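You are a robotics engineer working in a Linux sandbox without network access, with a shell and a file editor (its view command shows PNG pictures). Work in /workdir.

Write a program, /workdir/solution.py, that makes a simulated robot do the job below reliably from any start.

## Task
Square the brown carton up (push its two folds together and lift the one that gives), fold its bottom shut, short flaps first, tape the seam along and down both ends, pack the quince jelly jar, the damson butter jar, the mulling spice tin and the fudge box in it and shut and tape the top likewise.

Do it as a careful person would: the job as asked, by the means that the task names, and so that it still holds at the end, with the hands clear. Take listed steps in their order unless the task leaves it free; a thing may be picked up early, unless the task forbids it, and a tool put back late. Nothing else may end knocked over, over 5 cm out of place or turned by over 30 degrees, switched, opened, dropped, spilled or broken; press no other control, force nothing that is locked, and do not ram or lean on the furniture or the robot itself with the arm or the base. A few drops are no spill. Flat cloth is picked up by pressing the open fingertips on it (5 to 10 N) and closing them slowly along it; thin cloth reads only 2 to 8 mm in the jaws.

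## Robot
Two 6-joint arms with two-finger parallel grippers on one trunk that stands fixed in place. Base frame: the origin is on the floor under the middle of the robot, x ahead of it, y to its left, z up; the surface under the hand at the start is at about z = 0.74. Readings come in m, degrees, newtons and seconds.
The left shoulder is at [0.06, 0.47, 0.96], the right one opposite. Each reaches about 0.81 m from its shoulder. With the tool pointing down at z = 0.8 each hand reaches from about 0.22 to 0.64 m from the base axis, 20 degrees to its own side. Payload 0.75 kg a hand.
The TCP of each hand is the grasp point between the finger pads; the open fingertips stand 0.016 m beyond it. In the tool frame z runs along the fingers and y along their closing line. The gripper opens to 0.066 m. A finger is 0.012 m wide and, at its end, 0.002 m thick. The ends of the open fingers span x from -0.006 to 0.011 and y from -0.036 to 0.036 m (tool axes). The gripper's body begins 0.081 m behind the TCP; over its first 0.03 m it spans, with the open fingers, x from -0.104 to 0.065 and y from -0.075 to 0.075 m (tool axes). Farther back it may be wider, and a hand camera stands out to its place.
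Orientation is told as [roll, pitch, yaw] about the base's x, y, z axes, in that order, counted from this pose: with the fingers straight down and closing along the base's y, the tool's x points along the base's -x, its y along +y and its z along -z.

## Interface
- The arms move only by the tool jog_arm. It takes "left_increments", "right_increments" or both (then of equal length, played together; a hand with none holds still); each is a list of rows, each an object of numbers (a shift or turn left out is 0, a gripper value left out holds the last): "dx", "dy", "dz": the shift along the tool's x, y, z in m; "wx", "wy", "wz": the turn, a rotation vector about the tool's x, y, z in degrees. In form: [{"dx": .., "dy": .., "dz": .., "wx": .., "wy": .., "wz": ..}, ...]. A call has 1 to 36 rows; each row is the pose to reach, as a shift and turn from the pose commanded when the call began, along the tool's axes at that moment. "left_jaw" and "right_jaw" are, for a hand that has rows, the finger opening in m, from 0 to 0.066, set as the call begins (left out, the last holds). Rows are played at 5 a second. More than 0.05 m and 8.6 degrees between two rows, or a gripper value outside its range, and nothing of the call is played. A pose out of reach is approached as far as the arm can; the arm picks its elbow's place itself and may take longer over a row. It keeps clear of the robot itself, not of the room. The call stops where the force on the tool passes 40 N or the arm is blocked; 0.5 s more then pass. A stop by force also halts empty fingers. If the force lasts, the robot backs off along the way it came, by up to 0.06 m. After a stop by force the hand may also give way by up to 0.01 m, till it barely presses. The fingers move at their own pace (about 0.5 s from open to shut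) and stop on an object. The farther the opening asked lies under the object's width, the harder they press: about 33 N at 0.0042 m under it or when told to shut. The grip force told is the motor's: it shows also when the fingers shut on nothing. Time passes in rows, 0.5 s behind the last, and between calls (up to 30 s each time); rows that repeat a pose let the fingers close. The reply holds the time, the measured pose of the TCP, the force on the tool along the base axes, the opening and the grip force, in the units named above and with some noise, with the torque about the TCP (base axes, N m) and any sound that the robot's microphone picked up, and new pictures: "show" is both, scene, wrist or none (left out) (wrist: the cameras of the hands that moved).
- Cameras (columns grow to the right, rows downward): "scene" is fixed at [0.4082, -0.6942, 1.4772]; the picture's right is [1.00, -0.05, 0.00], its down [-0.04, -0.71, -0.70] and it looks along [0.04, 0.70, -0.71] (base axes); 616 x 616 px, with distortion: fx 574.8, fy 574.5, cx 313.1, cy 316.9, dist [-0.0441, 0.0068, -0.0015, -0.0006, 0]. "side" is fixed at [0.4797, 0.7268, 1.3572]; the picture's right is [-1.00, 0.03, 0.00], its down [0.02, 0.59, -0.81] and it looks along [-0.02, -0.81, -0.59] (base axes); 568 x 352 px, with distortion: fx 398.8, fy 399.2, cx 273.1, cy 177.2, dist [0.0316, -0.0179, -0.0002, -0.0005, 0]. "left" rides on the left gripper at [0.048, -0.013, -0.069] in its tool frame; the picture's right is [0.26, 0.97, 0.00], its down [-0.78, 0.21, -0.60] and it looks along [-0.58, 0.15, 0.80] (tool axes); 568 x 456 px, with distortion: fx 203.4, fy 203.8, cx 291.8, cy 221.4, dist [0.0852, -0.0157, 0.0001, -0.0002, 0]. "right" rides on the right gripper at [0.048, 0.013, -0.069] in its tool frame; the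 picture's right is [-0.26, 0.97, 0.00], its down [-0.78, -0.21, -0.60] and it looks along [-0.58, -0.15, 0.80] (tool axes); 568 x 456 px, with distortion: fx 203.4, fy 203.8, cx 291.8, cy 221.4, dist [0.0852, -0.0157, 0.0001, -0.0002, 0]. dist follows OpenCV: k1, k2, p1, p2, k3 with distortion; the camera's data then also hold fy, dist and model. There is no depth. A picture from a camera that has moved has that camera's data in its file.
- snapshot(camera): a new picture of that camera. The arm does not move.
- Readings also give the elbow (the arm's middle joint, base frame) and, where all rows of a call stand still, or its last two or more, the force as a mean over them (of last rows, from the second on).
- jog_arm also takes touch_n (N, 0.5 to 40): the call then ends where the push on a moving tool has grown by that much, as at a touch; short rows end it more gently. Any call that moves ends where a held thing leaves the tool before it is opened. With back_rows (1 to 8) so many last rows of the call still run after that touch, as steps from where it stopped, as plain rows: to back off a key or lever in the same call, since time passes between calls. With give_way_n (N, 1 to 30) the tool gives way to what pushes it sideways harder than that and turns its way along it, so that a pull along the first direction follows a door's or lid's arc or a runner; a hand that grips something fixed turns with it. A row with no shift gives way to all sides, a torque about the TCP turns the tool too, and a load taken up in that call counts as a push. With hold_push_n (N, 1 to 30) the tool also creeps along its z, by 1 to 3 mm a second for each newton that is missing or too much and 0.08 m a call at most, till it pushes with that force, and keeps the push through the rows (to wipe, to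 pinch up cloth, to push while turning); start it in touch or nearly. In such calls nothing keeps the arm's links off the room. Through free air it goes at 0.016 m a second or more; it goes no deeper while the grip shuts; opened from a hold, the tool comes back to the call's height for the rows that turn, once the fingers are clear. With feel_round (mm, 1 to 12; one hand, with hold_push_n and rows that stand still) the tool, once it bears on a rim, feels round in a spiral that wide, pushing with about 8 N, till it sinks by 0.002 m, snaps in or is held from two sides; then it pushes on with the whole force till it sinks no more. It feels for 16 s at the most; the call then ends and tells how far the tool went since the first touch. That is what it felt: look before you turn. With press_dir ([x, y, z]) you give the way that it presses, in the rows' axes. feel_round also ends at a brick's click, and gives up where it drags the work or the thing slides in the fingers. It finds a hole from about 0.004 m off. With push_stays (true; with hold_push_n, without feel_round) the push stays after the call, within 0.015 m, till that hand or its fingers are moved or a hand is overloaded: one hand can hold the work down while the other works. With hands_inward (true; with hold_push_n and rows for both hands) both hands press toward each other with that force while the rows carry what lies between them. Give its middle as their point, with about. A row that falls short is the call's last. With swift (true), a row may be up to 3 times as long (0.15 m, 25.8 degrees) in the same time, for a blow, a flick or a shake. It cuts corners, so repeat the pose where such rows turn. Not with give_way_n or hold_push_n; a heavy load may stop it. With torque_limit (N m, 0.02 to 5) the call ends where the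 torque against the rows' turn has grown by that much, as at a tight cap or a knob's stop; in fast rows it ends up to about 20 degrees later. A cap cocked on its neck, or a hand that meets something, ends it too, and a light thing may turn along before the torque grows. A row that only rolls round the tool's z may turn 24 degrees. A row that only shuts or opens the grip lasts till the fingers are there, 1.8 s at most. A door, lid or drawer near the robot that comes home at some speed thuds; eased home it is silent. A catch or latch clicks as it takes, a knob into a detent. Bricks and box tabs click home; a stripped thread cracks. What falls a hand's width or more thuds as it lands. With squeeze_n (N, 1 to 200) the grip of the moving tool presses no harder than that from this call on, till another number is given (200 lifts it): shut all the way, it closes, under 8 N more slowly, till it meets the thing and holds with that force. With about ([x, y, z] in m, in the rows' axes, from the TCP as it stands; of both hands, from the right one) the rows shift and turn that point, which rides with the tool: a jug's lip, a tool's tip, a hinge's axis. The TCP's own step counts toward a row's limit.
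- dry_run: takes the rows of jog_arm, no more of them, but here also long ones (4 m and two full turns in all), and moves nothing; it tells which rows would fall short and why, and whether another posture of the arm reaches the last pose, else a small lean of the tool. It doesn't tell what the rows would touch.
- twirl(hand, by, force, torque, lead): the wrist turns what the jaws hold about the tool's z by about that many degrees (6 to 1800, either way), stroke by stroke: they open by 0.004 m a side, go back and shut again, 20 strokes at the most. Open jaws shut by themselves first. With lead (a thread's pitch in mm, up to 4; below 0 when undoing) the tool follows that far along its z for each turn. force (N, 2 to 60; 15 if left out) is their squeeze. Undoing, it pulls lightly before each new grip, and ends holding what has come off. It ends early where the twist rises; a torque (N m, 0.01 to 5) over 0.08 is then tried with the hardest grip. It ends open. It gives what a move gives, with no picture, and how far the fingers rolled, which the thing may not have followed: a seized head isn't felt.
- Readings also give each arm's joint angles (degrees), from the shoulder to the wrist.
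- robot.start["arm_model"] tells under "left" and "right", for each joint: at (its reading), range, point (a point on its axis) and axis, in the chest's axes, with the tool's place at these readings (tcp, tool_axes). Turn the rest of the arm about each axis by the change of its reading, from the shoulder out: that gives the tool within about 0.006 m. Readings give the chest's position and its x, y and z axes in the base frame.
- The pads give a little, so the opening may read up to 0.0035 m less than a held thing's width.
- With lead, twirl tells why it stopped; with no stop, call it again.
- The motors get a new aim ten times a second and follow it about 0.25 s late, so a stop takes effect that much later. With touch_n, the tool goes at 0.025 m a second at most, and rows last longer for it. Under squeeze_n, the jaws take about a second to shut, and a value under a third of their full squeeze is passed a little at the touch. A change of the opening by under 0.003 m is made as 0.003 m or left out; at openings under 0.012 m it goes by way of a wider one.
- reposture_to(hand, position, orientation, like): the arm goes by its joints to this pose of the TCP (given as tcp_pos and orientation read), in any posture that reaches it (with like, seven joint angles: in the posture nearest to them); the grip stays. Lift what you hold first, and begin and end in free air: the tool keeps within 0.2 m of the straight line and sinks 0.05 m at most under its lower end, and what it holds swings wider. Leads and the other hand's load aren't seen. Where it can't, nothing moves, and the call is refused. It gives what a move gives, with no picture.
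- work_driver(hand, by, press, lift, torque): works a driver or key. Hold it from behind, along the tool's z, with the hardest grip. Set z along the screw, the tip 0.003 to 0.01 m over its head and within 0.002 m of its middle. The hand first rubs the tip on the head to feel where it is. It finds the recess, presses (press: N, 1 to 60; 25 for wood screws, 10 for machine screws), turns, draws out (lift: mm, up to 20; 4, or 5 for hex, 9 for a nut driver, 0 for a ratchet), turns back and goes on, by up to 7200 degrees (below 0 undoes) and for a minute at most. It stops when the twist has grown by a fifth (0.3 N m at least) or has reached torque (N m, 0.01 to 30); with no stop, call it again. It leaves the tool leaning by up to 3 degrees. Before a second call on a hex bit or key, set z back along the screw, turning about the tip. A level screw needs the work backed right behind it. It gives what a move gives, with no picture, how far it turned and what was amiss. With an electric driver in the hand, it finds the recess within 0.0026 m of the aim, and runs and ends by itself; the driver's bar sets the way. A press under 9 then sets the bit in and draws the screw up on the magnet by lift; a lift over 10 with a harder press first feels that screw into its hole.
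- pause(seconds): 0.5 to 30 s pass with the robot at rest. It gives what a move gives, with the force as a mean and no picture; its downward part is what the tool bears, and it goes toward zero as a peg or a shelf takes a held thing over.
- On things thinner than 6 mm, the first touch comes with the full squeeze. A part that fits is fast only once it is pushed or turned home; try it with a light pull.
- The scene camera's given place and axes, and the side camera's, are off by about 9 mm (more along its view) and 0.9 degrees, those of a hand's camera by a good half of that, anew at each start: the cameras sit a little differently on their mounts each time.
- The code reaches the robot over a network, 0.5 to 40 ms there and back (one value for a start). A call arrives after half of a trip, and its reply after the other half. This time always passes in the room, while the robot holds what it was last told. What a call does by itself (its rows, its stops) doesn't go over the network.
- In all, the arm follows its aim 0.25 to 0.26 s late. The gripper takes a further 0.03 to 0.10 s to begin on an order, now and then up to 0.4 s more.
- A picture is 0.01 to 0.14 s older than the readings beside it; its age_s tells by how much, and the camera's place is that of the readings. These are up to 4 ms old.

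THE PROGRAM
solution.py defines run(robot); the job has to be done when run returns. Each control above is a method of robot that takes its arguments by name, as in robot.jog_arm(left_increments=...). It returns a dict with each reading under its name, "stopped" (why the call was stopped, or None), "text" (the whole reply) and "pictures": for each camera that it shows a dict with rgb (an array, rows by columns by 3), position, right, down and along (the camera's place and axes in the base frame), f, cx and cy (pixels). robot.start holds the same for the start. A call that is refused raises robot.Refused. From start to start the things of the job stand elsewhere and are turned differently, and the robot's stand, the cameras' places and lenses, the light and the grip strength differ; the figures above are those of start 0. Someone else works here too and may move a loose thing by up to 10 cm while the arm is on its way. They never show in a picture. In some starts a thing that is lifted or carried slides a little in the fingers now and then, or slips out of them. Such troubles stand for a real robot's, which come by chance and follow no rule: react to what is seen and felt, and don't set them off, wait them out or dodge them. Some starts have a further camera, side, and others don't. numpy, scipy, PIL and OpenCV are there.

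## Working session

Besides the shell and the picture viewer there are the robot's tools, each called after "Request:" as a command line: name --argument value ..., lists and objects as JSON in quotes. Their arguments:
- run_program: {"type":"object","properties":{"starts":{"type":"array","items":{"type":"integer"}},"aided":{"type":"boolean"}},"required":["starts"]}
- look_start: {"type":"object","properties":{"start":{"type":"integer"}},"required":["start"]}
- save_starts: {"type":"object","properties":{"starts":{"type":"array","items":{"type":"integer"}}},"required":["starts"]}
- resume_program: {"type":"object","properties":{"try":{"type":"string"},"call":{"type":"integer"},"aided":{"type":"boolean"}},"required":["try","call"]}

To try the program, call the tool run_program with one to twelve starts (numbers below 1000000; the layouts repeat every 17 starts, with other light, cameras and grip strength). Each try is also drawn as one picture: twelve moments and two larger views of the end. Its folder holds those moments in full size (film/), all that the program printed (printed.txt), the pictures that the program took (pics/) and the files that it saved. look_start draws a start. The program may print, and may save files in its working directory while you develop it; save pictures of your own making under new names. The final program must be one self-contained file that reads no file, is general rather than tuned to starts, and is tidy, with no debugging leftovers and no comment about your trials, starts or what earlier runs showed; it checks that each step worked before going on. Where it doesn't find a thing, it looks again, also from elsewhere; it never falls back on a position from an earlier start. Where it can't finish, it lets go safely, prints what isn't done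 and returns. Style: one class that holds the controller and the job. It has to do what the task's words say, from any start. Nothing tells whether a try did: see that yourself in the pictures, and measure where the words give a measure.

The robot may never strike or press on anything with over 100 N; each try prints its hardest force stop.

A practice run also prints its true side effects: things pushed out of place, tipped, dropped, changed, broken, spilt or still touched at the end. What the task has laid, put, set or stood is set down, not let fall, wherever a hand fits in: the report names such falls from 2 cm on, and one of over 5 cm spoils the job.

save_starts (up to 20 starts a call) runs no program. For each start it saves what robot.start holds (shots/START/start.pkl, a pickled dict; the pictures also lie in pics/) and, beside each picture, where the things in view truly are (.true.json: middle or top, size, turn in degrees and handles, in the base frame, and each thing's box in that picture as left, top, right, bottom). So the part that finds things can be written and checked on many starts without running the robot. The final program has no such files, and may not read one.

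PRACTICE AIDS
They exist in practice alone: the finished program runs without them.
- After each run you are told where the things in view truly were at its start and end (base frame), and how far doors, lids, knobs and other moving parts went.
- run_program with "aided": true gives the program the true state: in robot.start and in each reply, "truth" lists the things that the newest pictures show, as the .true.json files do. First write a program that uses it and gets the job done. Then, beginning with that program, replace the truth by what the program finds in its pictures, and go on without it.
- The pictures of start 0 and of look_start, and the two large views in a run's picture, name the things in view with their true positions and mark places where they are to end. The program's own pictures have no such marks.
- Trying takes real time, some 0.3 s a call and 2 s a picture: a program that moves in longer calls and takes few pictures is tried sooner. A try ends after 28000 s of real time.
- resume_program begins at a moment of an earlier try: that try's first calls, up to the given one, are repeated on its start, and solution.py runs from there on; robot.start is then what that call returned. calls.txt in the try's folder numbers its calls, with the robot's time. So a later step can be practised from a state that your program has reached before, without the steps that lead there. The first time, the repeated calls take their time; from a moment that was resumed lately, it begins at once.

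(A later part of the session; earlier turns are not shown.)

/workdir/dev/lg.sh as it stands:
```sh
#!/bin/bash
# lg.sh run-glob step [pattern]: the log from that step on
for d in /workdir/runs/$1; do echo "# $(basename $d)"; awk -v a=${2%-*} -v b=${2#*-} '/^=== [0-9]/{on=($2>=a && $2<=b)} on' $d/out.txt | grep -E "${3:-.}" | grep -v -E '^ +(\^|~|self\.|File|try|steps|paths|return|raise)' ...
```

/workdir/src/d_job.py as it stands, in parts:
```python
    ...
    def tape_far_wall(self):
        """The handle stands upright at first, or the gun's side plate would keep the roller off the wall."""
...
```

```bash
cd /workdir/runs; for r in 072_start*; do echo "== $r"; grep -E "^=== (FAI|END)|LOST|BAD|RETRY|STOP|Error|FAULT" $r/out.txt | cut -c1-200; done; cd ../dev; W=200 ./lg.sh "072_start210" 14-14 | head -70
```

```text
== 072_start210
   RETRY injected
   RETRY injected
   RETRY injected
   RETRY injected
   RETRY a place is out of the left arm's reach
   RETRY injected
   RETRY a place is out of the left arm's reach
=== FAILED ^^^^^^^^^^^^^^^^^^^^^^^^^^^^^^^^^^^^^^^^^^^^^^^^^^^^^^^^^^^^^^^^^^^^^^^^^^^
    raise RuntimeError(f'a place is out of the {hand} arm\'s reach')
RuntimeError: a place is out of the left arm's reach
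== 072_start343
   RETRY injected
   RETRY injected
   RETRY injected
   RETRY injected
   RETRY a place is out of the left arm's reach
   RETRY injected
   RETRY a place is out of the left arm's reach
=== FAILED ^^^^^^^^^^^^^^^^^^^^^^^^^^^^^^^^^^^^^^^^^^^^^^^^^^^^^^^^^^^^^^^^^^^^^^^^^^^
    raise RuntimeError(f'a place is out of the {hand} arm\'s reach')
RuntimeError: a place is out of the left arm's reach
== 072_start347
   RETRY the left arm was blocked
   RETRY injected
   RETRY injected
   RETRY injected
   RETRY injected
   RETRY injected
   RETRY a place is out of the left arm's reach
   RETRY the tape did not take on the far wall
=== FAILED Traceback (most recent call last):
    raise RuntimeError('the tape did not take on the far wall')
RuntimeError: the tape did not take on the far wall
# 072_start210
=== 14 fold the top shut call=437 W=773
 see#63 ag[83 43 51 31] 0.5s [405 -217] A-37 sk-1 fl[-1 -58 0 -61] ERR[-1 0 0 0][0 -2 0 -2] dam[-65 1 35]t0
[442] short:1255(406,-217,792) A-37 t90 sk-1 F-1 L-56 N0 R-59 |l e=[1 2 2] F=[1 -4 4] w=40 |r e=[-1 -1 0] F=[-13 -6 -2] w=66
 see#64 ag[87 44 38 -2] 0.4s [405 -218] A-37 sk0 fl[-2 -57 0 -60] ERR[-1 -1 0 0][0 -1 0 -2] dam[-65 2 35]t0
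[447] short:1258(404,-216,792) A-37 t90 sk0 F101 L-56 N0 R-59 |l e=[0 0 2] F=[-3 14 4] w=40 |r e=[5 -1 6] F=[12 5 3] w=66
[448] short:1260(404,-216,792) A-37 t90 sk0 F102 L-56 N93 R-59 |l e=[1 -3 12] F=[1 -6 8] w=40
[449] short:1261(404,-216,792) A-37 t90 sk0 F57 L-56 N94 R-59 |r e=[1 2 -3] F=[-1 -2 -7] w=66
 see#65 ag[88 36 4 24] 0.5s [403 -217] A-37 sk-1 fl[57 -57 95 -60] ERR[-1 -1 0 -1][0 -1 1 -1] dam[-66 2 35]t0
[454] short:1266(404,-216,792) A-37 t90 sk0 F57 L-56 N96 R-59 |r e=[2 2 -2] F=[14 6 0] w=66
[455] short:1268(404,-216,792) A-37 t90 sk0 F104 L-56 N97 R-59 |r e=[2 1 3] F=[4 2 6] w=66
[456] short:1269(404,-216,792) A-37 t90 sk0 F105 L-56 N96 R-59 |l e=[0 -1 -3] F=[3 -18 -4] w=40
[457] meet_left_flap:1303(404,-216,792) A-37 t90 sk0 F105 L-56 N96 R-59 |l e=[-1 -1 1] F=[3 -4 5] w=20
 see#66 ag[70 26 22 19] 0.5s [403 -216] A-37 sk-1 fl[102 -57 96 -60] ERR[-1 -1 0 -1][-3 -1 0 -2] dam[-66 2 35]t0
[462] left_flap:1293(403,-216,792) A-37 t90 sk0 F106 L43 N96 R-59 |l e=[7 3 5] F=[-7 17 6] w=20
[463] left_flap:1293(403,-216,792) A-37 t90 sk0 F106 L68 N96 R-59 |l e=[6 1 11] F=[-6 16 9] w=20
[464] right_flap:1317(400,-217,792) A-37 t90 sk-1 F88 L68 N88 R-59 |r e=[0 -1 -6] F=[-1 0 -7] w=66
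[465] right_flap:1318(400,-217,792) A-37 t90 sk-1 F88 L68 N88 R-59 |r e=[2 -2 -2] F=[4 -1 5] w=66
 see#67 ag[65 17 11 29] 0.5s [400 -218] A-37 sk-1 fl[89 70 90 -60] ERR[0 -1 0 0][1 2 2 -1] dam[-66 2 35]t0
[470] right_flap:1322(400,-217,792) A-37 t90 sk-1 F90 L68 N90 R90 |r e=[6 2 10] F=[-1 -1 14] w=66
[471] right_flap:1323(400,-217,792) A-37 t90 sk-1 F90 L68 N90 R90 |r e=[11 4 19] F=[-9 1 23] w=30
[472] hold_seam:1338(400,-217,792) A-37 t90 sk-1 F90 L23 N90 R90 |l e=[-1 0 -2] F=[11 -15 -5] w=20
[473] hold_seam:1339(400,-217,792) A-37 t90 sk-1 F90 L23 N90 R90 |l e=[-1 0 -3] F=[6 -22 0] w=66
 see#68 ag[46 45 10 7] 0.5s [401 -217] A-37 sk-1 fl[90 24 90 90] ERR[0 -1 0 0][0 0 0 0] dam[-66 2 35]t0
[477] hold_seam:1344(400,-217,792) A-37 t90 sk-1 F90 L23 N90 R90 |l e=[-1 0 -3] F=[6 -22 0] w=66
 RETRY a place is out of the left arm's reach
[478] leave:1237(401,-216,792) A-37 t90 sk-1 F86 L23 N85 R40 |l e=[0 2 -2] F=[6 -19 -2] w=66 |r e=[-1 -2 -3] F=[-1 1 -8] w=30
 see#69 ag[42 29 25 29] 0.6s [400 -217] A-37 sk-1 fl[83 23 82 39] ERR[-1 -1 0 0][-3 0 -3 -1]
[483] meet_left_flap:1303(401,-216,792) A-37 t90 sk-1 F86 L23 N85 R40 |l e=[-1 0 0] F=[-11 14 3] w=20
 see#70 ag[41 31 14 32] 0.5s [400 -217] A-37 sk-2 fl[83 22 84 41] ERR[-1 -1 0 -1][-3 -1 -1 1]
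[488] left_flap:1293(400,-219,792) A-36 t90 sk0 F86 L42 N87 R40 |l e=[5 4 3] F=[-7 17 6] w=20
[489] left_flap:1293(400,-219,792) A-36 t90 sk0 F88 L69 N88 R40 |l e=[6 1 9] F=[-7 14 10] w=20
[490] right_flap:1317(400,-219,792) A-36 t90 sk0 F88 L69 N88 R40 |r e=[1 -2 0] F=[12 5 2] w=30
[491] right_flap:1318(400,-219,792) A-36 t90 sk0 F88 L69 N88 R40 |r e=[0 -2 -1] F=[3 0 5] w=30
 see#71 ag[41 32 18 9] 0.5s [400 -219] A-36 sk-1 fl[84 70 86 42] ERR[0 -1 0 0][-4 1 -3 2]
[496] right_flap:1322(400,-219,792) A-36 t90 sk0 F90 L69 N90 R90 |r e=[5 2 10] F=[-4 -1 15] w=30
[497] right_flap:1323(400,-219,792) A-36 t90 sk0 F90 L69 N90 R90 |r e=[10 3 20] F=[-5 -1 22] w=30
[498] hold_seam:1338(400,-219,792) A-36 t90 sk0 F90 L25 N90 R90 |l e=[0 -1 -5] F=[10 -15 -6] w=20
 RETRY injected
[499] leave:1237(400,-219,792) A-36 t90 sk-1 F87 L25 N86 R41 |l e=[2 -1 -4] F=[11 -14 -6] w=20 |r e=[-2 0 -3] F=[-2 0 -9] w=30
 see#72 ag[40 39 21 35] 0.5s [400 -218] A-37 sk-2 fl[87 24 87 41] ERR[0 0 -1 -1][0 -1 1 0]
[504] meet_left_flap:1303(400,-219,792) A-36 t90 sk-1 F87 L25 N86 R41 |l e=[-2 1 -1] F=[-9 14 3] w=20
 see#73 ag[39 35 14 30] 0.5s [400 -219] A-37 sk-1 fl[84 24 85 41] ERR[0 0 -1 -1][-3 -1 -1 1]
[509] left_flap:1293(400,-219,792) A-36 t90 sk-1 F86 L44 N87 R41 |l e=[6 3 3] F=[-7 15 6] w=20
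[510] left_flap:1293(400,-219,792) A-36 t90 sk-1 F88 L70 N89 R41 |l e=[5 1 10] F=[-7 16 9] w=20
[511] right_flap:1317(400,-219,792) A-36 t90 sk-1 F88 L70 N89 R41 |r e=[1 0 -1] F=[11 5 1] w=30
[512] right_flap:1318(400,-219,792) A-36 t90 sk-1 F88 L70 N89 R41 |r e=[0 -3 3] F=[2 -1 5] w=30
 see#74 ag[40 29 16 9] 0.4s [400 -219] A-36 sk-1 fl[84 71 83 42] ERR[-1 -1 0 0][-5 1 -5 2]
[517] right_flap:1322(400,-219,792) A-36 t90 sk-1 F90 L70 N90 R90 |r e=[6 3 10] F=[3 1 13] w=30
[518] right_flap:1323(400,-219,792) A-36 t90 sk-1 F90 L70 N90 R90 |r e=[11 4 20] F=[-9 0 26] w=30
[519] hold_seam:1338(400,-219,792) A-36 t90 sk-1 F90 L26 N90 R90 |l e=[0 -1 -2] F=[10 -16 -6] w=20
[520] hold_seam:1339(400,-219,792) A-36 t90 sk-1 F90 L26 N90 R90 |l e=[-1 0 -4] F=[5 -22 -1] w=66
 see#75 ag[43 44 17 8] 0.5s [400 -220] A-36 sk-1 fl[90 25 90 90] ERR[-1 -2 0 0][0 -1 0 0]
[524] hold_seam:1344(400,-219,792) A-36 t90 sk-1 F90 L26 N90 R90 |l e=[-1 0 -4] F=[5 -22 -1] w=66
 RETRY a place is out of the left arm's reach
[525] leave:1237(400,-219,792) A-36 t90 sk-1 F87 L26 N86 R41 |l e=[-1 0 -3] F=[5 -18 -2] w=66 |r e=[0 -1 -4] F=[-1 3 -7] w=30
 see#76 ag[43 39 18 29] 0.6s [400 -219] A-36 sk-2 fl[84 25 83 41] ERR[-1 -1 0 -1][-3 -1 -3 0]
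[530] meet_left_flap:1303(400,-219,792) A-36 t90 sk-1 F87 L26 N86 R41 |l e=[0 2 -1] F=[-10 14 3] w=20
 see#77 ag[46 26 14 28] 0.5s [400 -219] A-36 sk-1 fl[83 25 84 42] ERR[0 0 0 -1][-3 -1 -2 1]
[535] left_flap:1293(400,-219,792) A-36 t90 sk-1 F86 L45 N87 R41 |l e=[6 3 3] F=[-8 16 7] w=20
[536] left_flap:1293(400,-219,792) A-36 t90 sk-1 F88 L71 N89 R41 |l e=[5 1 9] F=[-8 14 9] w=20
[537] right_flap:1317(400,-219,792) A-36 t90 sk-1 F88 L72 N89 R41 |r e=[0 0 -2] F=[12 7 2] w=30
[538] right_flap:1318(400,-219,792) A-36 t90 sk-1 F88 L72 N89 R41 |r e=[0 -2 -1] F=[3 -2 4] w=30
 see#78 ag[42 29 17 9] 0.5s [400 -220] A-36 sk-1 fl[82 72 82 43] ERR[-1 -1 0 0][-6 0 -6 2]
[543] right_flap:1322(400,-219,792) A-36 t90 sk-1 F90 L72 N90 R90 |r e=[5 3 10] F=[-7 -2 17] w=30
[544] right_flap:1323(400,-219,792) A-36 t90 sk-1 F90 L72 N90 R90 |r e=[13 3 20] F=[-8 0 24] w=30
[545] hold_seam:1338(400,-219,792) A-36 t90 sk-1 F90 L27 N90 R90 |l e=[-2 1 -2] F=[9 -14 -7] w=20
[546] hold_seam:1339(400,-219,792) A-36 t90 sk-1 F90 L27 N90 R90 |l e=[-1 -1 -4] F=[6 -22 -1] w=66
 see#79 ag[39 41 16 6] 0.5s [400 -221] A-36 sk-1 fl[90 26 90 89] ERR[-1 -2 0 -1][0 -1 0 -1]
[550] hold_seam:1344(400,-219,792) A-36 t90 sk-1 F90 L27 N90 R90 |l e=[-1 -1 -4] F=[6 -22 -1] w=66
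```

```bash
cd /workdir/dev; W=200 ./lg.sh "072_start347" 1-1 | head -70
```

```text
# 072_start347
=== 1 square the carton up call=13 W=29
[14] centre_carton:1042 C(470,-90,742) y-90 t0 th2 |r e=[1 0 0] F=[-14 -9 0] w=66
[15] centre_carton:1043 C(470,-90,742) y-90 t0 th2 |r e=[0 1 1] F=[4 1 5] w=66
[16] centre_carton:1044 C(470,-90,742) y-90 t0 th2 |r e=[0 1 0] F=[2 0 4] w=66
[17] centre_carton:1044 C(470,-90,742) y-90 t0 th2 |r e=[0 1 1] F=[4 1 5] w=66
[18] centre_carton:1044 C(470,-90,742) y-90 t0 th2 |r e=[0 1 5] F=[-3 -3 9] w=66
[19] centre_carton:1044 C(471,-89,742) y-90 t0 th2 |r e=[0 2 8] F=[-7 -6 16] w=66
[20] centre_carton:1046 C(438,-56,742) y-95 t0 th2 |r e=[11 1 13] F=[14 6 4] w=66
[21] centre_carton:1047 C(436,-57,742) y-95 t0 th2 |r e=[-1 -1 -2] F=[-2 0 -8] w=66
 see#3 ag[94 134 4 113] 4.3s [433 -49] A-4 sk-88 ERR[-3 8 1 0]
[26] push_folds:1080 C(436,-57,742) y-95 t0 th2 |l e=[1 1 0] F=[-9 8 4] w=0 |r e=[2 1 1] F=[4 1 6] w=0
 see#4 ag[152 117 48 18] 0.5s [434 -52] A-4 sk-87 ERR[-2 5 1 1]
[31] push_folds:1082 C(436,-57,742) y-95 t0 th2 |l e=[1 1 0] F=[-10 5 5] w=0 |r e=[1 -1 3] F=[4 1 5] w=0
[32] push_folds:1083 C(436,-57,742) y-95 t0 th2 |l e=[2 0 0] F=[-8 6 6] w=0 |r e=[0 -1 1] F=[0 0 5] w=0
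[33] push_folds:1083 C(436,-57,742) y-95 t0 th2 |l e=[1 0 1] F=[-9 6 6] w=0 |r e=[1 -1 1] F=[1 1 5] w=0
[34] push_folds:1083 C(436,-57,742) y-95 t0 th2 |l e=[1 1 0] F=[-9 7 6] w=0 |r e=[-1 0 0] F=[-1 0 5] w=0
[35] push_folds:1083 C(436,-57,742) y-95 t0 th2 |l e=[0 1 0] F=[-9 6 6] w=0 |r e=[2 0 2] F=[2 1 4] w=0
[36] push_folds:1083 C(436,-57,742) y-95 t0 th2 |l e=[1 1 1] F=[-10 7 5] w=0 |r e=[2 0 3] F=[-9 -1 15] w=0
[37] push_folds:1083 C(436,-57,742) y-95 t0 th2 |l e=[2 0 3] F=[-11 9 10] w=0
[38] push_folds:1083 C(436,-57,742) y-95 t0 th2 |l e=[4 -2 7] F=[-10 10 14] w=0
[39] push_folds:1087 C(436,-57,742) y-95 t0 th2 |l e=[0 1 -1] F=[-3 1 -5] w=0 |r e=[-1 -1 0] F=[-4 1 -8] w=0
[40] push_folds:1088 C(436,-57,742) y-95 t0 th2 |l e=[-1 1 0] F=[-10 8 5] w=0 |r e=[2 0 1] F=[-8 -1 -1] w=0
[41] push_folds:1091 C(436,-57,742) y-95 t0 th2 |r e=[2 0 3] F=[-8 -3 5] w=0
[42] push_folds:1091 C(437,-53,742) y-95 t0 th2 |r e=[2 -2 2] F=[-9 -6 7] w=0
[43] push_folds:1091 C(439,-50,744) y-95 t1 th2 |r e=[2 -5 0] F=[-9 -9 7] w=0
[44] push_folds:1091 C(441,-48,744) y-95 t1 th2 |r e=[4 -8 0] F=[-11 -12 6] w=0
[45] push_folds:1091 C(442,-47,744) y-95 t1 th2 |r e=[7 -14 0] F=[-12 -20 9] w=0
[46] push_folds:1091 C(442,-46,744) y-96 t1 th2 |r e=[9 -19 0] F=[-12 -25 12] w=0
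[47] push_folds:1091 C(443,-45,744) y-96 t1 th2 |r e=[10 -23 0] F=[-12 -30 13] w=0
[48] push_folds:1104 C(448,-44,744) y-94 t1 th31 |r e=[4 -10 -1] F=[-3 -11 -5] w=0
[49] raise_walls:1142 C(447,-43,747) y-93 t3 th70 |l e=[5 10 -9] F=[7 2 -11] w=0 |r e=[5 -6 6] F=[-10 -14 8] w=0
[50] raise_walls:1142 C(439,-98,762) y-91 t11 th92 |l e=[5 6 -5] F=[13 -7 -10] w=0 |r e=[5 -4 12] F=[-8 -11 13] w=0
[51] raise_walls:1142 C(439,-121,742) y-92 t0 th124 |l e=[0 1 -5] F=[12 -7 -10] w=0 |r e=[1 3 8] F=[12 13 4] w=0
[52] raise_walls:1145 C(439,-126,742) y-92 t0 th131 |l e=[-1 1 -5] F=[12 -8 -10] w=0 |r e=[1 0 5] F=[11 11 2] w=0
[53] raise_walls:1145 C(439,-127,742) y-92 t0 th135 |l e=[0 1 -5] F=[10 -6 -11] w=0 |r e=[3 -3 5] F=[12 8 3] w=0
[54] raise_walls:1145 C(439,-121,742) y-92 t0 th135 |l e=[-1 3 -7] F=[11 -6 -10] w=0 |r e=[7 -5 11] F=[-10 -15 10] w=0
[55] raise_walls:1151 C(428,-154,742) y-93 t0 th71 |l e=[0 0 0] F=[-8 7 6] w=0 |r e=[0 -2 -1] F=[13 5 -2] w=0
[56] square_up:1062 C(428,-154,742) y-93 t0 th71 |l e=[-1 1 -5] F=[0 0 -8] w=0 |r e=[0 -4 -1] F=[0 0 -8] w=0
[57] square_up:1063 C(428,-154,742) y-93 t0 th71 |l e=[0 0 -1] F=[12 -11 5] w=0 |r e=[0 0 -1] F=[10 2 6] w=0
 see#5 ag[58 108 75 64] 1.1s [425 -153] A-3 sk-19 ERR[-3 1 0 0]
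```

```bash
cd /workdir/dev; W=200 ./lg.sh "072_start210" 13-13; grep -n -B14 -A12 "RETRY the left arm was blocked" ../runs/072_start347/out.txt | cut -c1-220
```

```text
# 072_start210
=== 13 slide the carton call=412 W=738
[413] slide_to_top_place:1740(341,-52,792) A0 t90 sk-1 F0 L-56 N0 R-59 |l e=[0 0 -1] F=[10 -9 5] w=64 |r e=[-1 -2 1] F=[-8 -11 -1] w=0
 see#59 ag[37 32 66 32] 0.5s [342 -53] A0 sk0 fl[0 -58 -2 -61] ERR[1 -1 0 1][0 -1 -2 -2] fud[65 -13 17]t0 spi[-4 -31 21]t0 qui[-3 33 32]t0 dam[-66 1 35]t0
[418] slide_to_top_place:1742(346,-58,792) A-2 t90 sk0 F-1 L-56 N0 R-59 |r e=[-5 1 4] F=[-3 1 6] w=0
[419] slide_to_top_place:1745(389,-154,792) A-34 t90 sk0 F-2 L-56 N0 R-59 |r e=[0 4 3] F=[10 12 0] w=0
 RETRY injected
[420] stand_back:1006(389,-155,792) A-35 t90 sk-1 F-2 L-56 N0 R-59 |l e=[0 -1 -2] F=[0 -1 -8] w=64 |r e=[-1 -1 -1] F=[-1 -1 -8] w=0
[421] stand_back:1007(389,-155,792) A-35 t90 sk-1 F-2 L-56 N0 R-59 |l e=[-2 2 -2] F=[-4 12 -2] w=64 |r e=[0 0 -1] F=[6 4 4] w=0
 see#60 ag[58 39 89 56] 0.5s [389 -156] A-35 sk0 fl[-1 -57 -2 -61] ERR[-1 -1 0 1][0 -1 -2 -2] fud[65 -14 17]t0 spi[-4 -31 21]t0 qui[-2 33 32]t0 dam[-66 2 35]t0
[426] slide_to_top_place:1740(389,-155,792) A-35 t90 sk-1 F-2 L-56 N0 R-59 |l e=[0 2 -2] F=[-18 11 -8] w=64 |r e=[-2 -3 -2] F=[-9 -9 -3] w=0
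 see#61 ag[77 38 41 26] 0.4s [389 -156] A-35 sk0 fl[-1 -57 -1 -61] ERR[0 -1 0 1][0 -1 -1 -2] fud[65 -14 17]t0 spi[-4 -31 21]t0 qui[-3 33 32]t0 dam[-66 2 35]t0
[431] slide_to_top_place:1742(390,-164,792) A-36 t90 sk-1 F-2 L-56 N0 R-59 |r e=[1 5 1] F=[9 11 -4] w=0
[432] slide_to_top_place:1745(406,-217,792) A-37 t90 sk-1 F-3 L-56 N0 R-59 |r e=[0 5 2] F=[11 10 -2] w=0
[433] slide_to_top_place:1746(406,-217,792) A-37 t90 sk-1 F-1 L-56 N0 R-59 |r e=[-4 0 -3] F=[0 -2 -7] w=0
 see#62 ag[83 43 54 30] 0.5s [405 -217] A-37 sk0 fl[-1 -58 0 -61] ERR[0 0 0 0][0 -2 0 -2] fud[66 -13 17]t0 spi[-4 -32 21]t0 qui[-2 32 32]t0 dam[-65 1 35]t0
72-[99] fold_short_flaps:1258 t=122.1 S(394,-112,866) A-17 t90 sk2 F107 L-0 N1 R0 |l e=[-2 -1 -1] F=[-3 12  2] w=40 |r e=[ 3 -2  6] F=[20 14  4] w=66
73-[100] fold_short_flaps:1260 t=125.8 S(410,-122,866) A-14 t90 sk3 F103 L-0 N103 R0 |l e=[ 0 -2  8] F=[ 1 -5  8] w=40
74-[101] fold_short_flaps:1261 t=127.1 S(409,-122,866) A-14 t90 sk3 F58 L-0 N104 R0 |r e=[-1 -1  0] F=[-23 -16  -8] w=66
75-   see#11 ag[-4 29 -5 17] 1.9s [ 408 -119] A-14 sk3 fl[ 58   0 101   0] ERR[-1  3  0  0][ 0  0 -3  0]
76-[106] fold_short_flaps:1266 t=129.9 S(409,-122,866) A-14 t90 sk3 F58 L-0 N106 R0 |r e=[ 0  0 -1] F=[18 15  4] w=66
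77-[107] fold_short_flaps:1268 t=132.2 S(407,-124,866) A-15 t90 sk2 F98 L-0 N106 R-2 |r e=[ 3  2 15] F=[12  9 13] w=66
78-[108] fold_short_flaps:1269 t=133.8 S(406,-124,866) A-15 t90 sk2 F98 L-0 N76 R-2 |l e=[-1  0 -4] F=[  2 -15  -2] w=40
79-[109] meet_left_flap:1307 t=135.3 S(406,-124,866) A-15 t90 sk2 F98 L-0 N76 R-2 |l e=[-2 -1 -3] F=[  0 -15  -4] w=50
80-   see#12 ag[48 43 -9  8] 1.9s [ 404 -121] A-15 sk2 fl[97  0 99  0] ERR[-3  3  0  0][-1  0 23  2]
81-[114] meet_left_flap:1309 t=138.5 S(406,-124,866) A-15 t90 sk2 F98 L-0 N76 R-2 |l e=[-1  1 -1] F=[-4 13  2] w=50
82-[115] meet_left_flap:1310 t=140.2 S(406,-122,866) A-15 t90 sk2 F98 L-2 N72 R-4 |l e=[-2 -3  0] F=[-2  9  3] w=2
83-[116] fold_left_flap:1293 t=142.4 S(405,-130,866) A-11 t90 sk3 F98 L18 N73 R-1 |l e=[-3 -3 14] F=[-4 18 10] w=6
84-[118] fold_left_flap:1293 t=145.2 S(401,-141,863) A-6 t87 sk2 F98 L20 N74 R-1 |r e=[ 5 -2 14] F=[ 0 -4 11] w=65
85-[118] fold_left_flap:1293 t=145.2 S(401,-141,863) A-6 t87 sk2 F98 L20 N74 R-1 |l e=[0 0 0] F=[ 0 -8  0] w=15
86:   RETRY the left arm was blocked
87-[119] leave_flaps:1233 t=149.5 S(405,-113,865) A-15 t86 sk2 F104 L-25 N71 R-4 |l e=[-4 -4 10] F=[  0 -15  -7] w=3
88-[120] leave_flaps:1234 t=150.8 S(406,-111,865) A-16 t86 sk2 F104 L-8 N70 R-6 |l e=[ 1 -1 13] F=[  2 -14  -6] w=40
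89-[121] leave_flaps:1235 t=152.3 S(405,-111,865) A-16 t86 sk2 F104 L-9 N69 R-6 |l e=[ 2  0 13] F=[ 1  2 -6] w=40
90-[122] leave_flaps:1237 t=154.0 S(407,-105,866) A-18 t90 sk3 F61 L-9 N62 R-1 |l e=[ 1  0 13] F=[ 2  0 -6] w=40 |r e=[-1 -1  5] F=[-5 -5 -9] w=66
91-   see#13 ag[47 57 -6 60] 1.5s [ 404 -103] A-17 sk3 fl[ 60 -12  62   0] ERR[-3  2  1  0][-1 -3  0  2]
92-[129] fold_short_flaps:1255 t=158.9 S(407,-105,866) A-18 t90 sk3 F61 L-9 N62 R-1 |l e=[-1 -3  7] F=[-1 -2  5] w=40 |r e=[0 1 0] F=[2 4 6] w=66
93-   see#14 ag[45 22 -1  5] 0.6s [ 404 -103] A-17 sk3 fl[ 75 -12  89   1] ERR[-3  2  1  1][14 -4 26  2]
94-[134] fold_short_flaps:1258 t=164.0 S(403,-102,866) A-18 t90 sk3 F106 L-9 N62 R-1 |l e=[ 0 -1 -1] F=[-4 12  2] w=40 |r e=[2 0 3] F=[20 16  5] w=66
95-[135] fold_short_flaps:1260 t=167.1 S(403,-102,866) A-18 t90 sk3 F106 L-9 N104 R-1 |l e=[3 0 6] F=[ 2 -6  7] w=40
96-[136] fold_short_flaps:1261 t=168.4 S(403,-102,866) A-18 t90 sk2 F62 L-9 N105 R-1 |r e=[-1  1 -1] F=[-22 -16 -10] w=66
97-   see#15 ag[ 3 36  1 19] 2.0s [ 401 -101] A-18 sk3 fl[ 60 -12  99   0] ERR[-3  1  0  1][-2 -3 -6  1]
98-[141] fold_short_flaps:1266 t=171.3 S(403,-102,866) A-18 t90 sk2 F62 L-9 N106 R-1 |r e=[ 1  2 -2] F=[19 16  5] w=66
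```

```bash
cd /workdir/dev; W=200 ./lg.sh "072_start347" 13-17 | grep -v "^ see#.*ERR\[[-01 ]*\]" | tail -75
```

```text
[529] hold_seam:1339(410,-178,792) A-35 t90 sk0 F90 L38 N90 R90 |l e=[0 1 -3] F=[6 -18 -1] w=66
 see#75 ag[51 32 8 4] 0.5s [408 -179] A-36 sk-1 fl[93 40 89 90] ERR[-3 -1 -1 0][3 2 -1 -1]
[534] hold_seam:1344(410,-178,793) A-35 t90 sk0 F90 L90 N90 R90 |l e=[4 -9 42] F=[-5 12 20] w=66
[535] hold_seam:1346(410,-178,793) A-35 t90 sk0 F90 L90 N90 R90 |r e=[0 1 -1] F=[11 4 -4] w=30
[536] hold_seam:1347(410,-178,793) A-35 t90 sk0 F90 L90 N90 R90 |r e=[1 0 -1] F=[1 0 -8] w=30
 see#76 ag[43 48 12 44] 0.3s [407 -177] A-35 sk-1 fl[90 93 90 93] ERR[-3 1 0 -1][0 3 0 4]
=== 15 fetch the tape gun call=540 W=1054
[541] take_gun:1398(410,-178,792) A-35 t90 sk0 F90 L90 N90 R90 |r e=[-2 -1 0] F=[-13 1 -3] w=66
 refine#77 tap[503 -435]ERR[0 1]2 1.57
[544] take_gun:1401(410,-178,792) A-35 t90 sk0 F90 L90 N90 R90 |r e=[-1 -1 2] F=[3 0 5] w=66
[545] take_gun:1402(410,-178,792) A-35 t90 sk0 F90 L90 N90 R90 |r e=[1 1 1] F=[6 0 5] w=66
[546] take_gun:1403(410,-178,792) A-35 t90 sk0 F90 L90 N90 R90 |r e=[-1 0 -1] F=[-1 0 5] w=22
[547] take_gun:1404(410,-178,792) A-35 t90 sk0 F90 L90 N90 R89 |r e=[-3 0 -3] F=[-18 0 -6] w=22 G[0.576, -0.448, 0.868] y-11.0 t48
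[548] take_gun:1405(410,-178,792) A-35 t90 sk0 F90 L90 N90 R89 |r e=[-2 0 -4] F=[-18 1 -6] w=22 G[0.577, -0.448, 0.868] y-11.0 t48
[549] take_gun:1407(410,-178,792) A-35 t90 sk0 F90 L90 N90 R89 |r e=[-1 -1 1] F=[0 0 -12] w=22 G[0.578, -0.449, 0.944] y-11.0 t47
 seat#78 [4. 1. -2. -2. 1. -5.] G[0.578, -0.449, 0.944] y-11.0 t47
=== 16 tape the seam call=550 W=1092
[551] stroke:1444(410,-178,792) A-35 t90 sk0 F90 L90 N90 R89 |r e=[0 -2 -3] F=[-13 -6 -9] w=22 roller[140 -8 44]/[4 5 -2] l13 k1
 seat#79 [4. 0. -1. -1. 0. -5.] roller[140 -8 44]/[7 8 -2] l13 k1
[553] tape_far_wall:1467(410,-178,792) A-35 t90 sk0 F90 L90 N90 R89 |r e=[0 0 0] F=[2 1 3] w=22 roller[136 -4 -53]/[6 7 -2] l12 k2
[554] tape_far_wall:1468(410,-178,792) A-35 t90 sk0 F90 L90 N90 R89 |r e=[4 -6 -1] F=[-11 -4 -6] w=22 roller[131 -6 -52]/[0 5 -3] l11 k1
[555] tape_far_wall:1470(410,-178,792) A-35 t90 sk0 F90 L90 N90 R89 |r e=[5 -8 1] F=[-10 -5 -6] w=22 HEARD rip,snap,rip roller[130 -7 -53]/[-12 5 -2] l9 k1
[556] tape_far_wall:1474(410,-178,792) A-35 t90 sk0 F90 L90 N90 R89 |r e=[7 -9 5] F=[22 1 -5] w=23 HEARD snap,rip roller[131 -3 -40]/[-16 3 -1] l12 k1
[557] tape_far_wall:1474(410,-178,792) A-35 t90 sk0 F90 L90 N90 R89 |r e=[6 -10 4] F=[21 1 -3] w=23 roller[131 -4 -29]/[-16 3 -2] l14 k0
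[558] tape_far_wall:1474(410,-178,792) A-35 t90 sk0 F90 L90 N90 R89 |r e=[6 -10 4] F=[19 2 -3] w=23 HEARD rip roller[131 -5 -19]/[-16 3 -2] l16 k0
[559] tape_far_wall:1474(410,-178,792) A-35 t90 sk0 F90 L90 N90 R89 |r e=[6 -10 3] F=[19 2 -4] w=23 roller[130 -7 -8]/[-15 4 -4] l17 k2
[560] tape_far_wall:1474(410,-178,792) A-35 t90 sk0 F90 L90 N90 R89 |r e=[3 -6 7] F=[14 2 -4] w=23 HEARD rip roller[122 -2 6]/[-15 4 -3] l19 k1
[561] tape_seam:1482(410,-178,792) A-35 t90 sk0 F90 L90 N90 R90 |r e=[2 -2 16] F=[12 5 5] w=22 HEARD rip,rip roller[53 2 12]/[5 6 0] l10 k-2
 seat#80 [3. -0. 1. 0. 3. -1.] roller[53 2 12]/[-3 -2 1] l10 k-3
[563] hold_beside_seam:1501(410,-178,792) A-35 t90 sk0 F90 L90 N90 R90 |l e=[-1 0 -3] F=[9 -22 -4] w=66 roller[51 2 12]/[-3 -2 1] l10 k-4
[563] hold_beside_seam:1502(410,-178,792) A-35 t90 sk0 F90 L90 N90 R90 |l e=[-1 0 -3] F=[9 -22 -4] w=66 roller[51 2 12]/[-3 -2 1] l10 k-4
 RETRY a place is out of the left arm's reach
[564] lift_gun:1455(410,-178,792) A-35 t90 sk0 F90 L90 N90 R90 |r e=[0 -1 1] F=[2 -1 -13] w=22 roller[51 2 28]/[-2 -2 1] l14 k1
[565] lift_gun:1456(410,-178,792) A-35 t90 sk0 F90 L90 N90 R90 |r e=[1 -1 0] F=[8 5 3] w=22 HEARD snap roller[-17 -167 79]/[-2 -3 1] l16 k1
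 see#81 ag[39 47 12 -6] 0.3s [409 -177] A-36 sk-2 fl[91 91 91 91] ERR[-2 1 -1 -1][1 1 1 1]
[570] stroke:1444(410,-178,792) A-35 t90 sk0 F90 L90 N90 R90 |r e=[-2 -3 -3] F=[-13 -6 -8] w=22 roller[145 -1 42]/[-3 -4 0] l14 k-1
 seat#82 [3. 0. 1. 0. 2. -1.] roller[145 -1 42]/[-2 0 0] l14 k-1
[572] tape_far_wall:1467(410,-178,792) A-35 t90 sk0 F90 L90 N90 R90 |r e=[1 0 0] F=[2 0 3] w=22 roller[145 2 -54]/[-2 1 -1] l14 k-2
[573] tape_far_wall:1468(410,-178,792) A-35 t90 sk0 F90 L90 N90 R90 |r e=[2 -4 -1] F=[-13 -3 -5] w=22 roller[128 -3 -55]/[-1 2 -1] l11 k0
[574] tape_far_wall:1470(397,-166,792) A-36 t90 sk0 F90 L90 N90 R90 |r e=[3 -4 -1] F=[-13 -4 -6] w=22 roller[113 1 -56]/[-4 -1 0] l5 k-1
[575] tape_far_wall:1470(394,-164,792) A-36 t90 sk0 F90 L90 N90 R90 |r e=[3 -4 4] F=[19 3 -5] w=22 roller[108 4 -51]/[-4 -2 0] l5 k-1
[576] tape_far_wall:1470(393,-164,792) A-36 t90 sk0 F90 L90 N90 R90 |r e=[4 -6 5] F=[18 1 -5] w=22 roller[106 3 -51]/[-4 -1 0] l6 k0
[577] tape_far_wall:1474(388,-160,792) A-36 t90 sk0 F90 L90 N90 R90 |r e=[1 -5 1] F=[2 -2 -12] w=22 roller[100 -2 -44]/[-4 0 0] l6 k2
[578] tape_far_wall:1474(388,-160,792) A-36 t90 sk0 F90 L90 N90 R90 |r e=[2 -3 3] F=[17 3 -4] w=22 roller[100 4 -32]/[-4 -1 0] l8 k0
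[579] tape_far_wall:1474(388,-160,792) A-36 t90 sk0 F90 L90 N90 R90 |r e=[2 -4 4] F=[18 4 -3] w=22 roller[101 3 -21]/[-5 -1 0] l10 k1
[580] tape_far_wall:1474(388,-160,792) A-36 t90 sk0 F90 L90 N90 R90 |r e=[3 -4 2] F=[13 3 -5] w=22 roller[101 3 -13]/[-4 -2 0] l12 k0
[581] tape_far_wall:1474(388,-160,792) A-36 t90 sk0 F90 L90 N90 R90 |r e=[2 -4 4] F=[16 4 -3] w=22 roller[101 4 -1]/[-6 -3 0] l15 k0
 RETRY the tape did not take on the far wall
[582] lift_gun:1455(388,-160,792) A-36 t90 sk0 F90 L90 N90 R90 |r e=[0 -2 2] F=[2 1 -13] w=22 roller[98 0 16]/[-2 -2 0] l15 k-2
[583] lift_gun:1456(388,-160,792) A-36 t90 sk0 F90 L90 N90 R90 |r e=[1 0 2] F=[9 5 3] w=22 roller[-19 -166 81]/[0 -2 1] l15 k0
 see#83 ag[41 30 13 3] 0.3s [389 -161] A-38 sk-1 fl[91 91 91 91] ERR[1 -1 -2 -1][1 1 1 1]
[588] stroke:1444(388,-160,792) A-36 t90 sk0 F90 L90 N90 R90 |r e=[0 -2 -3] F=[-13 -5 -9] w=22 roller[144 -3 42]/[-1 -1 0] l14 k1
 seat#84 [4. -1. 1. 0. 2. -1.] roller[145 -2 42]/[-3 -1 -1] l14 k0
[590] tape_far_wall:1467(388,-160,792) A-36 t90 sk0 F90 L90 N90 R90 |r e=[0 2 -1] F=[2 1 3] w=22 roller[146 3 -56]/[-5 1 -1] l15 k2
[591] tape_far_wall:1468(388,-160,792) A-36 t90 sk0 F90 L90 N90 R90 |r e=[2 -2 -3] F=[-13 -5 -6] w=22 roller[126 2 -57]/[-3 0 -1] l10 k0
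[592] tape_far_wall:1470(378,-152,792) A-37 t90 sk0 F90 L90 N90 R90 |r e=[3 -4 -2] F=[-12 -5 -6] w=22 roller[114 4 -57]/[-5 -3 0] l5 k0
[593] tape_far_wall:1470(378,-152,792) A-37 t90 sk0 F90 L90 N90 R90 |r e=[5 -6 3] F=[18 2 -6] w=22 roller[113 3 -52]/[-5 -2 -1] l6 k2
[594] tape_far_wall:1470(372,-146,792) A-37 t90 sk0 F90 L90 N90 R90 |r e=[4 -5 4] F=[18 3 -6] w=22 roller[106 4 -52]/[-7 -2 0] l6 k1
[595] tape_far_wall:1474(372,-146,792) A-37 t90 sk0 F90 L90 N90 R90 |r e=[3 -5 2] F=[3 -2 -13] w=22 roller[105 3 -43]/[-6 -3 0] l7 k1
[596] tape_far_wall:1474(372,-146,792) A-37 t90 sk0 F90 L90 N90 R90 |r e=[4 -4 3] F=[8 0 -9] w=22 roller[104 5 -31]/[-5 -2 -1] l8 k0
[597] tape_far_wall:1474(372,-146,792) A-37 t90 sk0 F90 L90 N90 R90 |r e=[4 -4 3] F=[8 0 -10] w=22 roller[105 5 -21]/[-6 -2 0] l11 k1
[598] tape_far_wall:1474(372,-146,792) A-37 t90 sk0 F90 L90 N90 R90 |r e=[4 -5 3] F=[6 1 -10] w=22 roller[105 4 -11]/[-6 -3 -1] l13 k1
[599] tape_far_wall:1474(372,-146,792) A-37 t90 sk0 F90 L90 N90 R90 |r e=[3 -4 4] F=[3 -1 -12] w=22 roller[102 5 0]/[-4 -2 -1] l14 k1
=== FAILED Traceback (most recent call last):
 action()
RuntimeError: the tape did not take on the far wall
[604] lift_gun:1455(372,-146,792) A-37 t90 sk0 F90 L90 N90 R90 |r e=[-1 -2 1] F=[1 0 -14] w=22 roller[101 1 16]/[-3 -3 -1] l15 k0
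[605] lift_gun:1456(372,-146,792) A-37 t90 sk0 F90 L90 N90 R90 |r e=[3 -1 1] F=[8 7 3] w=22 roller[-15 -165 80]/[-3 -2 1] l15 k1
[606] lay_gun_down:1422(372,-146,792) A-37 t90 sk0 F90 L90 N90 R90 |r e=[-3 0 -2] F=[-18 1 -9] w=22 G[0.579, -0.45, 0.959] y-11.0 t47
[607] lay_gun_down:1425(372,-146,792) A-37 t90 sk0 F90 L90 N90 R90 |r e=[1 -1 2] F=[4 -2 5] w=22 G[0.511, -0.437, 0.771] y-11.0 t2
[608] lay_gun_down:1426(372,-146,792) A-37 t90 sk0 F90 L90 N90 R90 |r e=[0 -1 1] F=[1 0 0] w=66
[609] back_off:994(372,-146,792) A-37 t90 sk0 F90 L90 N90 R90 |r e=[0 0 1] F=[2 -1 0] w=66
[610] back_off:996(372,-146,792) A-37 t90 sk0 F90 L90 N90 R90 |r e=[-1 1 1] F=[-2 0 -7] w=66
[611] back_off:994(372,-146,792) A-37 t90 sk0 F90 L90 N90 R90 |l e=[-3 0 7] F=[2 -5 -1] w=66
[612] back_off:996(372,-146,792) A-37 t90 sk0 F90 L90 N90 R90 |l e=[-2 1 -3] F=[-1 3 -7] w=66
```

```bash
cd /workdir/runs; grep -c "tape_far_wall.*snap" 062_*/out.txt 072_*/out.txt | tr '\n' ' '; echo; grep -h "tape_far_wall.*snap" 062_*/out.txt 072_*/out.txt | cut -c1-220; cd ../dev;  W=200 ./lg.sh "072_start347" 5-5 | head -50
```

```text
062_start119/out.txt:1 062_start120/out.txt:1 062_start121/out.txt:1 062_start122/out.txt:1 062_start123/out.txt:1 062_start125/out.txt:1 062_start127/out.txt:1 062_start129/out.txt:1 062_start130/out.txt:1 062_start131/out.txt:1 062_start132/out.txt:3 062_start133/out.txt:0 072_start210/out.txt:0 072_start343/out.txt:0 072_start347/out.txt:2 
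[433] tape_far_wall:1383 t=555.8 S(396,-118,792) A-32 t90 sk-2 F90 L90 N90 R89 |r e=[ 9 -9  4] F=[20  4 -6] w=22 HEARD snap,rip roller[128  -2 -42]/[-11   3   0] l10 k3
[425] tape_far_wall:1383 t=537.3 S(387,-150,792) A-34 t90 sk-2 F90 L90 N90 R87 |r e=[ 6 -7  4] F=[20  3 -4] w=23 HEARD snap,rip roller[128  -5 -43]/[-16   6   2] l11 k2
[451] tape_far_wall:1383 t=590.1 S(394,-118,792) A-36 t90 sk-2 F90 L90 N90 R90 |r e=[ 7 -8  3] F=[ 13   1 -10] w=22 HEARD snap,rip roller[128   0 -43]/[-14   1   1] l11 k2
[437] tape_far_wall:1383 t=571.2 S(382,-150,792) A-33 t90 sk-2 F90 L90 N90 R90 |r e=[ 5 -7  3] F=[19  2 -5] w=23 HEARD snap,rip roller[128   5 -44]/[-16  -4   1] l11 k4
[424] tape_far_wall:1383 t=559.6  |r e=[ 7 -7  2] F=[20  3 -5] w=22 HEARD snap,rip roller[127  -3 -46]/[-12   4   3] l11 k3
[451] tape_far_wall:1379 t=553.8 S(385,-152,792) A-33 t90 sk-1 F90 L90 N90 R90 |r e=[ 6 -7  5] F=[18  3 -6] w=23 HEARD rip,snap,rip roller[127  -6 -51]/[-16   6   0] l10 k0
[451] tape_far_wall:1383 t=597.9 S(387,-150,792) A-34 t90 sk-2 F90 L90 R88 |r e=[ 7 -9  4] F=[18  2 -7] w=23 HEARD snap,rip roller[127  -3 -41]/[-11   2   0] l11 k0
[469] tape_far_wall:1383 t=611.6 S(380,-160,792) A-32 t90 sk-2 F90 L90 N90 R90 |r e=[ 7 -7  3] F=[19  2 -7] w=22 HEARD snap,rip roller[132  -9 -42]/[-18   8  -1] l11 k2
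[431] tape_far_wall:1383 t=535.5 S(387,-156,792) A-32 t90 sk-2 F90 L90 N90 R89 |r e=[ 7 -7  5] F=[20  4 -5] w=22 HEARD snap,rip roller[131   3 -41]/[-18  -2   0] l11 k2
[450] tape_far_wall:1383 t=566.9 S(388,-146,792) A-33 t90 sk-2 F90 L90 N90 R90 |r e=[ 8 -9  4] F=[18  1 -6] w=23 HEARD snap,rip roller[131  -5 -40]/[-14   5  -1] l11 k2
[455] tape_far_wall:1383 t=566.7 S(386,-159,792) A-31 t90 sk-2 F90 L90 N90 R89 |r e=[ 8 -8  1] F=[21  2 -6] w=22 HEARD snap,rip roller[129   0 -45]/[-16   0   0] l11 k2
[514] tape_far_wall:1383 t=640.4 S(386,-159,792) A-31 t90 sk-2 F90 L90 N90 R90 |r e=[ 5 -8 -1] F=[  6  -2 -12] w=22 HEARD snap,rip roller[130   3 -49]/[-21  -6   2] l11 k5
[536] tape_far_wall:1383 t=668.9 S(386,-159,792) A-31 t90 sk-2 F90 L90 N90 R90 |r e=[ 7 -9  2] F=[19  2 -7] w=22 HEARD snap,rip roller[129   4 -47]/[-16  -5   3] l11 k4
[555] tape_far_wall:1470 t=654.0 S(410,-178,792) A-35 t90 sk-0 F90 L90 N90 R89 |r e=[ 5 -8  1] F=[-10  -5  -6] w=22 HEARD rip,snap,rip roller[130  -7 -53]/[-12   5  -2] l9 k1
[556] tape_far_wall:1474 t=655.5 S(410,-178,792) A-35 t90 sk-0 F90 L90 N90 R89 |r e=[ 7 -9  5] F=[22  1 -5] w=23 HEARD snap,rip roller[131  -3 -40]/[-16   3  -1] l12 k1
# 072_start347
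=== 5 tape the seam call=208 W=435
[209] stroke:1444(408,-98,866) A-16 t90 sk0 F90 L90 N90 R89 |r e=[-1 0 -2] F=[-20 -11 -19] w=22 roller[146 -3 43]/[-4 3 -1] l15 k-1
 seat#25 [-2. -0. 2. 0. 2. -1.] roller[146 -3 43]/[-4 2 -1] l15 k-1
[211] tape_far_wall:1467(408,-98,866) A-16 t90 sk0 F90 L90 N90 R89 |r e=[-1 1 9] F=[12 8 2] w=22 roller[145 4 -45]/[-2 2 -1] l14 k0
[212] tape_far_wall:1468(408,-98,866) A-16 t90 sk0 F90 L90 N90 R89 |r e=[4 -4 -1] F=[-15 -9 -9] w=22 HEARD rip roller[130 -3 -55]/[-3 2 -1] l10 k0
[213] tape_far_wall:1470(408,-98,866) A-16 t90 sk0 F90 L90 N90 R89 |r e=[8 -7 -1] F=[-16 -8 -9] w=22 roller[132 -5 -57]/[-14 2 -1] l9 k0
[214] tape_far_wall:1474(408,-98,866) A-16 t90 sk0 F90 L90 N90 R89 |r e=[9 -9 3] F=[23 6 -3] w=22 roller[130 -6 -43]/[-16 3 1] l11 k2
[215] tape_far_wall:1474(408,-98,866) A-16 t90 sk0 F90 L90 N90 R89 |r e=[9 -9 2] F=[24 7 1] w=22 HEARD rip roller[130 -6 -33]/[-17 2 0] l13 k0
[216] tape_far_wall:1474(408,-98,866) A-16 t90 sk0 F90 L90 N90 R89 |r e=[9 -9 3] F=[25 8 2] w=22 roller[130 -6 -21]/[-17 3 -1] l15 k1
[217] tape_far_wall:1474(408,-98,866) A-16 t90 sk0 F90 L90 N90 R89 |r e=[9 -8 3] F=[23 7 1] w=22 HEARD rip roller[131 -5 -11]/[-18 2 -1] l17 k0
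[218] tape_far_wall:1474(408,-98,866) A-16 t90 sk0 F90 L90 N90 R89 |r e=[7 -8 7] F=[20 8 4] w=22 roller[128 -5 4]/[-17 2 -2] l19 k2
[219] tape_seam:1482(408,-98,866) A-16 t90 sk0 F90 L90 N90 R89 |r e=[0 -3 20] F=[15 7 10] w=22 HEARD rip,rip roller[65 0 16]/[-6 6 0] l13 k1
 seat#26 [-1. -0. 1. 1. 3. -2.] roller[65 0 16]/[-3 2 -1] l13 k1
[221] hold_beside_seam:1501(408,-98,866) A-16 t90 sk0 F90 L90 N90 R90 |l e=[-1 0 -3] F=[1 2 -8] w=66 roller[65 0 16]/[-3 2 0] l13 k1
[222] hold_beside_seam:1502(408,-98,866) A-16 t90 sk0 F90 L90 N90 R90 |l e=[-1 0 -1] F=[2 -2 6] w=66 roller[63 0 16]/[-2 2 0] l13 k1
[223] hold_beside_seam:1504(408,-98,866) A-16 t90 sk0 F90 L90 N90 R90 |l e=[6 -8 38] F=[9 -8 21] w=40 roller[64 0 16]/[-4 2 0] l13 k1
[224] tape_seam:1488(408,-98,866) A-16 t90 sk0 F90 L90 N90 R90 |r e=[2 -4 24] F=[8 9 12] w=22 HEARD rip,rip,rip roller[-89 0 16]/[-2 11 0] l14 k0
[225] tape_seam:1491(408,-98,866) A-16 t90 sk0 F90 L90 N90 R90 |r e=[3 -3 24] F=[7 8 10] w=22 roller[-103 2 15]/[0 11 0] l15 k1
[226] tape_seam:1491(408,-98,866) A-16 t90 sk0 F90 L90 N90 R90 |r e=[0 -3 18] F=[3 4 0] w=22 roller[-117 -2 9]/[-1 13 0] l14 k1
[227] tape_near_wall:1512(408,-98,866) A-16 t90 sk0 F90 L90 N90 R90 |r e=[0 0 1] F=[2 -4 -1] w=22 roller[-138 -5 1]/[-1 10 3] l59 k-3
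 seat#27 [-1. -0. 1. -0. 6. -1.] roller[-138 -3 1]/[-5 -2 0] l59 k-3
[229] press_near_wall:1533(408,-98,866) A-16 t90 sk0 F90 L90 N90 R90 |r e=[1 0 0] F=[0 2 2] w=22 roller[-130 6 -3]/[-4 0 0] l64 k0
[230] press_near_wall:1535(408,-98,866) A-16 t90 sk0 F90 L90 N90 R90 |r e=[-6 2 4] F=[-7 17 -6] w=22 roller[-121 5 -5]/[-1 4 4] l62 k-1
[231] press_near_wall:1535(408,-98,866) A-16 t90 sk0 F90 L90 N90 R90 |r e=[-8 2 5] F=[-9 16 -6] w=22 HEARD rip roller[-121 4 -9]/[2 6 7] l60 k-2
[232] tape_near_wall:1519(408,-98,866) A-16 t90 sk0 F90 L90 N90 R90 |r e=[-8 2 4] F=[-9 16 -6] w=22 roller[-121 2 -12]/[3 8 9] l60 k-3
[233] tape_near_wall:1519(408,-98,866) A-16 t90 sk0 F90 L90 N90 R90 |r e=[-7 2 1] F=[-5 1 1] w=22 HEARD rip roller[-122 1 -25]/[5 9 11] l59 k-4
[234] tape_near_wall:1519(408,-98,866) A-16 t90 sk0 F90 L90 N90 R90 |r e=[-7 3 1] F=[-6 3 3] w=22 roller[-122 0 -32]/[5 10 11] l59 k-4
[235] tape_near_wall:1519(408,-98,866) A-16 t90 sk0 F90 L90 N90 R90 |r e=[-7 3 0] F=[-3 3 3] w=22 roller[-122 -1 -40]/[6 11 10] l59 k-5
[236] tape_near_wall:1519(408,-98,866) A-16 t90 sk0 F90 L90 N90 R90 |r e=[-7 3 1] F=[-6 3 2] w=22 HEARD rip roller[-122 -1 -48]/[6 12 11] l59 k-5
[237] cut_tape:1544(408,-98,866) A-16 t90 sk0 F90 L90 N90 R90 |r e=[-4 0 4] F=[-3 0 -12] w=22 roller[-121 -6 -41]/[7 12 8] l45 k-6
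[238] cut_tape:1544(408,-97,866) A-16 t90 sk0 F90 L90 N90 R90 |r e=[-6 0 3] F=[-5 2 -12] w=22 HEARD snap roller[-125 -5 -41]/[9 12 7] l37 k-6
[239] lift_gun:1455(408,-97,866) A-16 t90 sk0 F90 L90 N90 R90 |r e=[1 -2 2] F=[1 1 -12] w=22 roller[-167 -12 -23]/[9 11 6] l34 k-5
[240] lift_gun:1456(408,-97,866) A-16 t90 sk0 F90 L90 N90 R89 |l e=[1 1 -2] F=[2 -4 -3] w=40 |r e=[1 2 -2] F=[-9 -3 -15] w=22 roller[-27 -170 76]/[8 1 2] l12 k-1
 see#28 ag[25 42 54 8] 0.4s [405 -97] A-16 sk1 fl[90 89 90 89] ERR[-4 0 0 1][0 -1 0 0]
```

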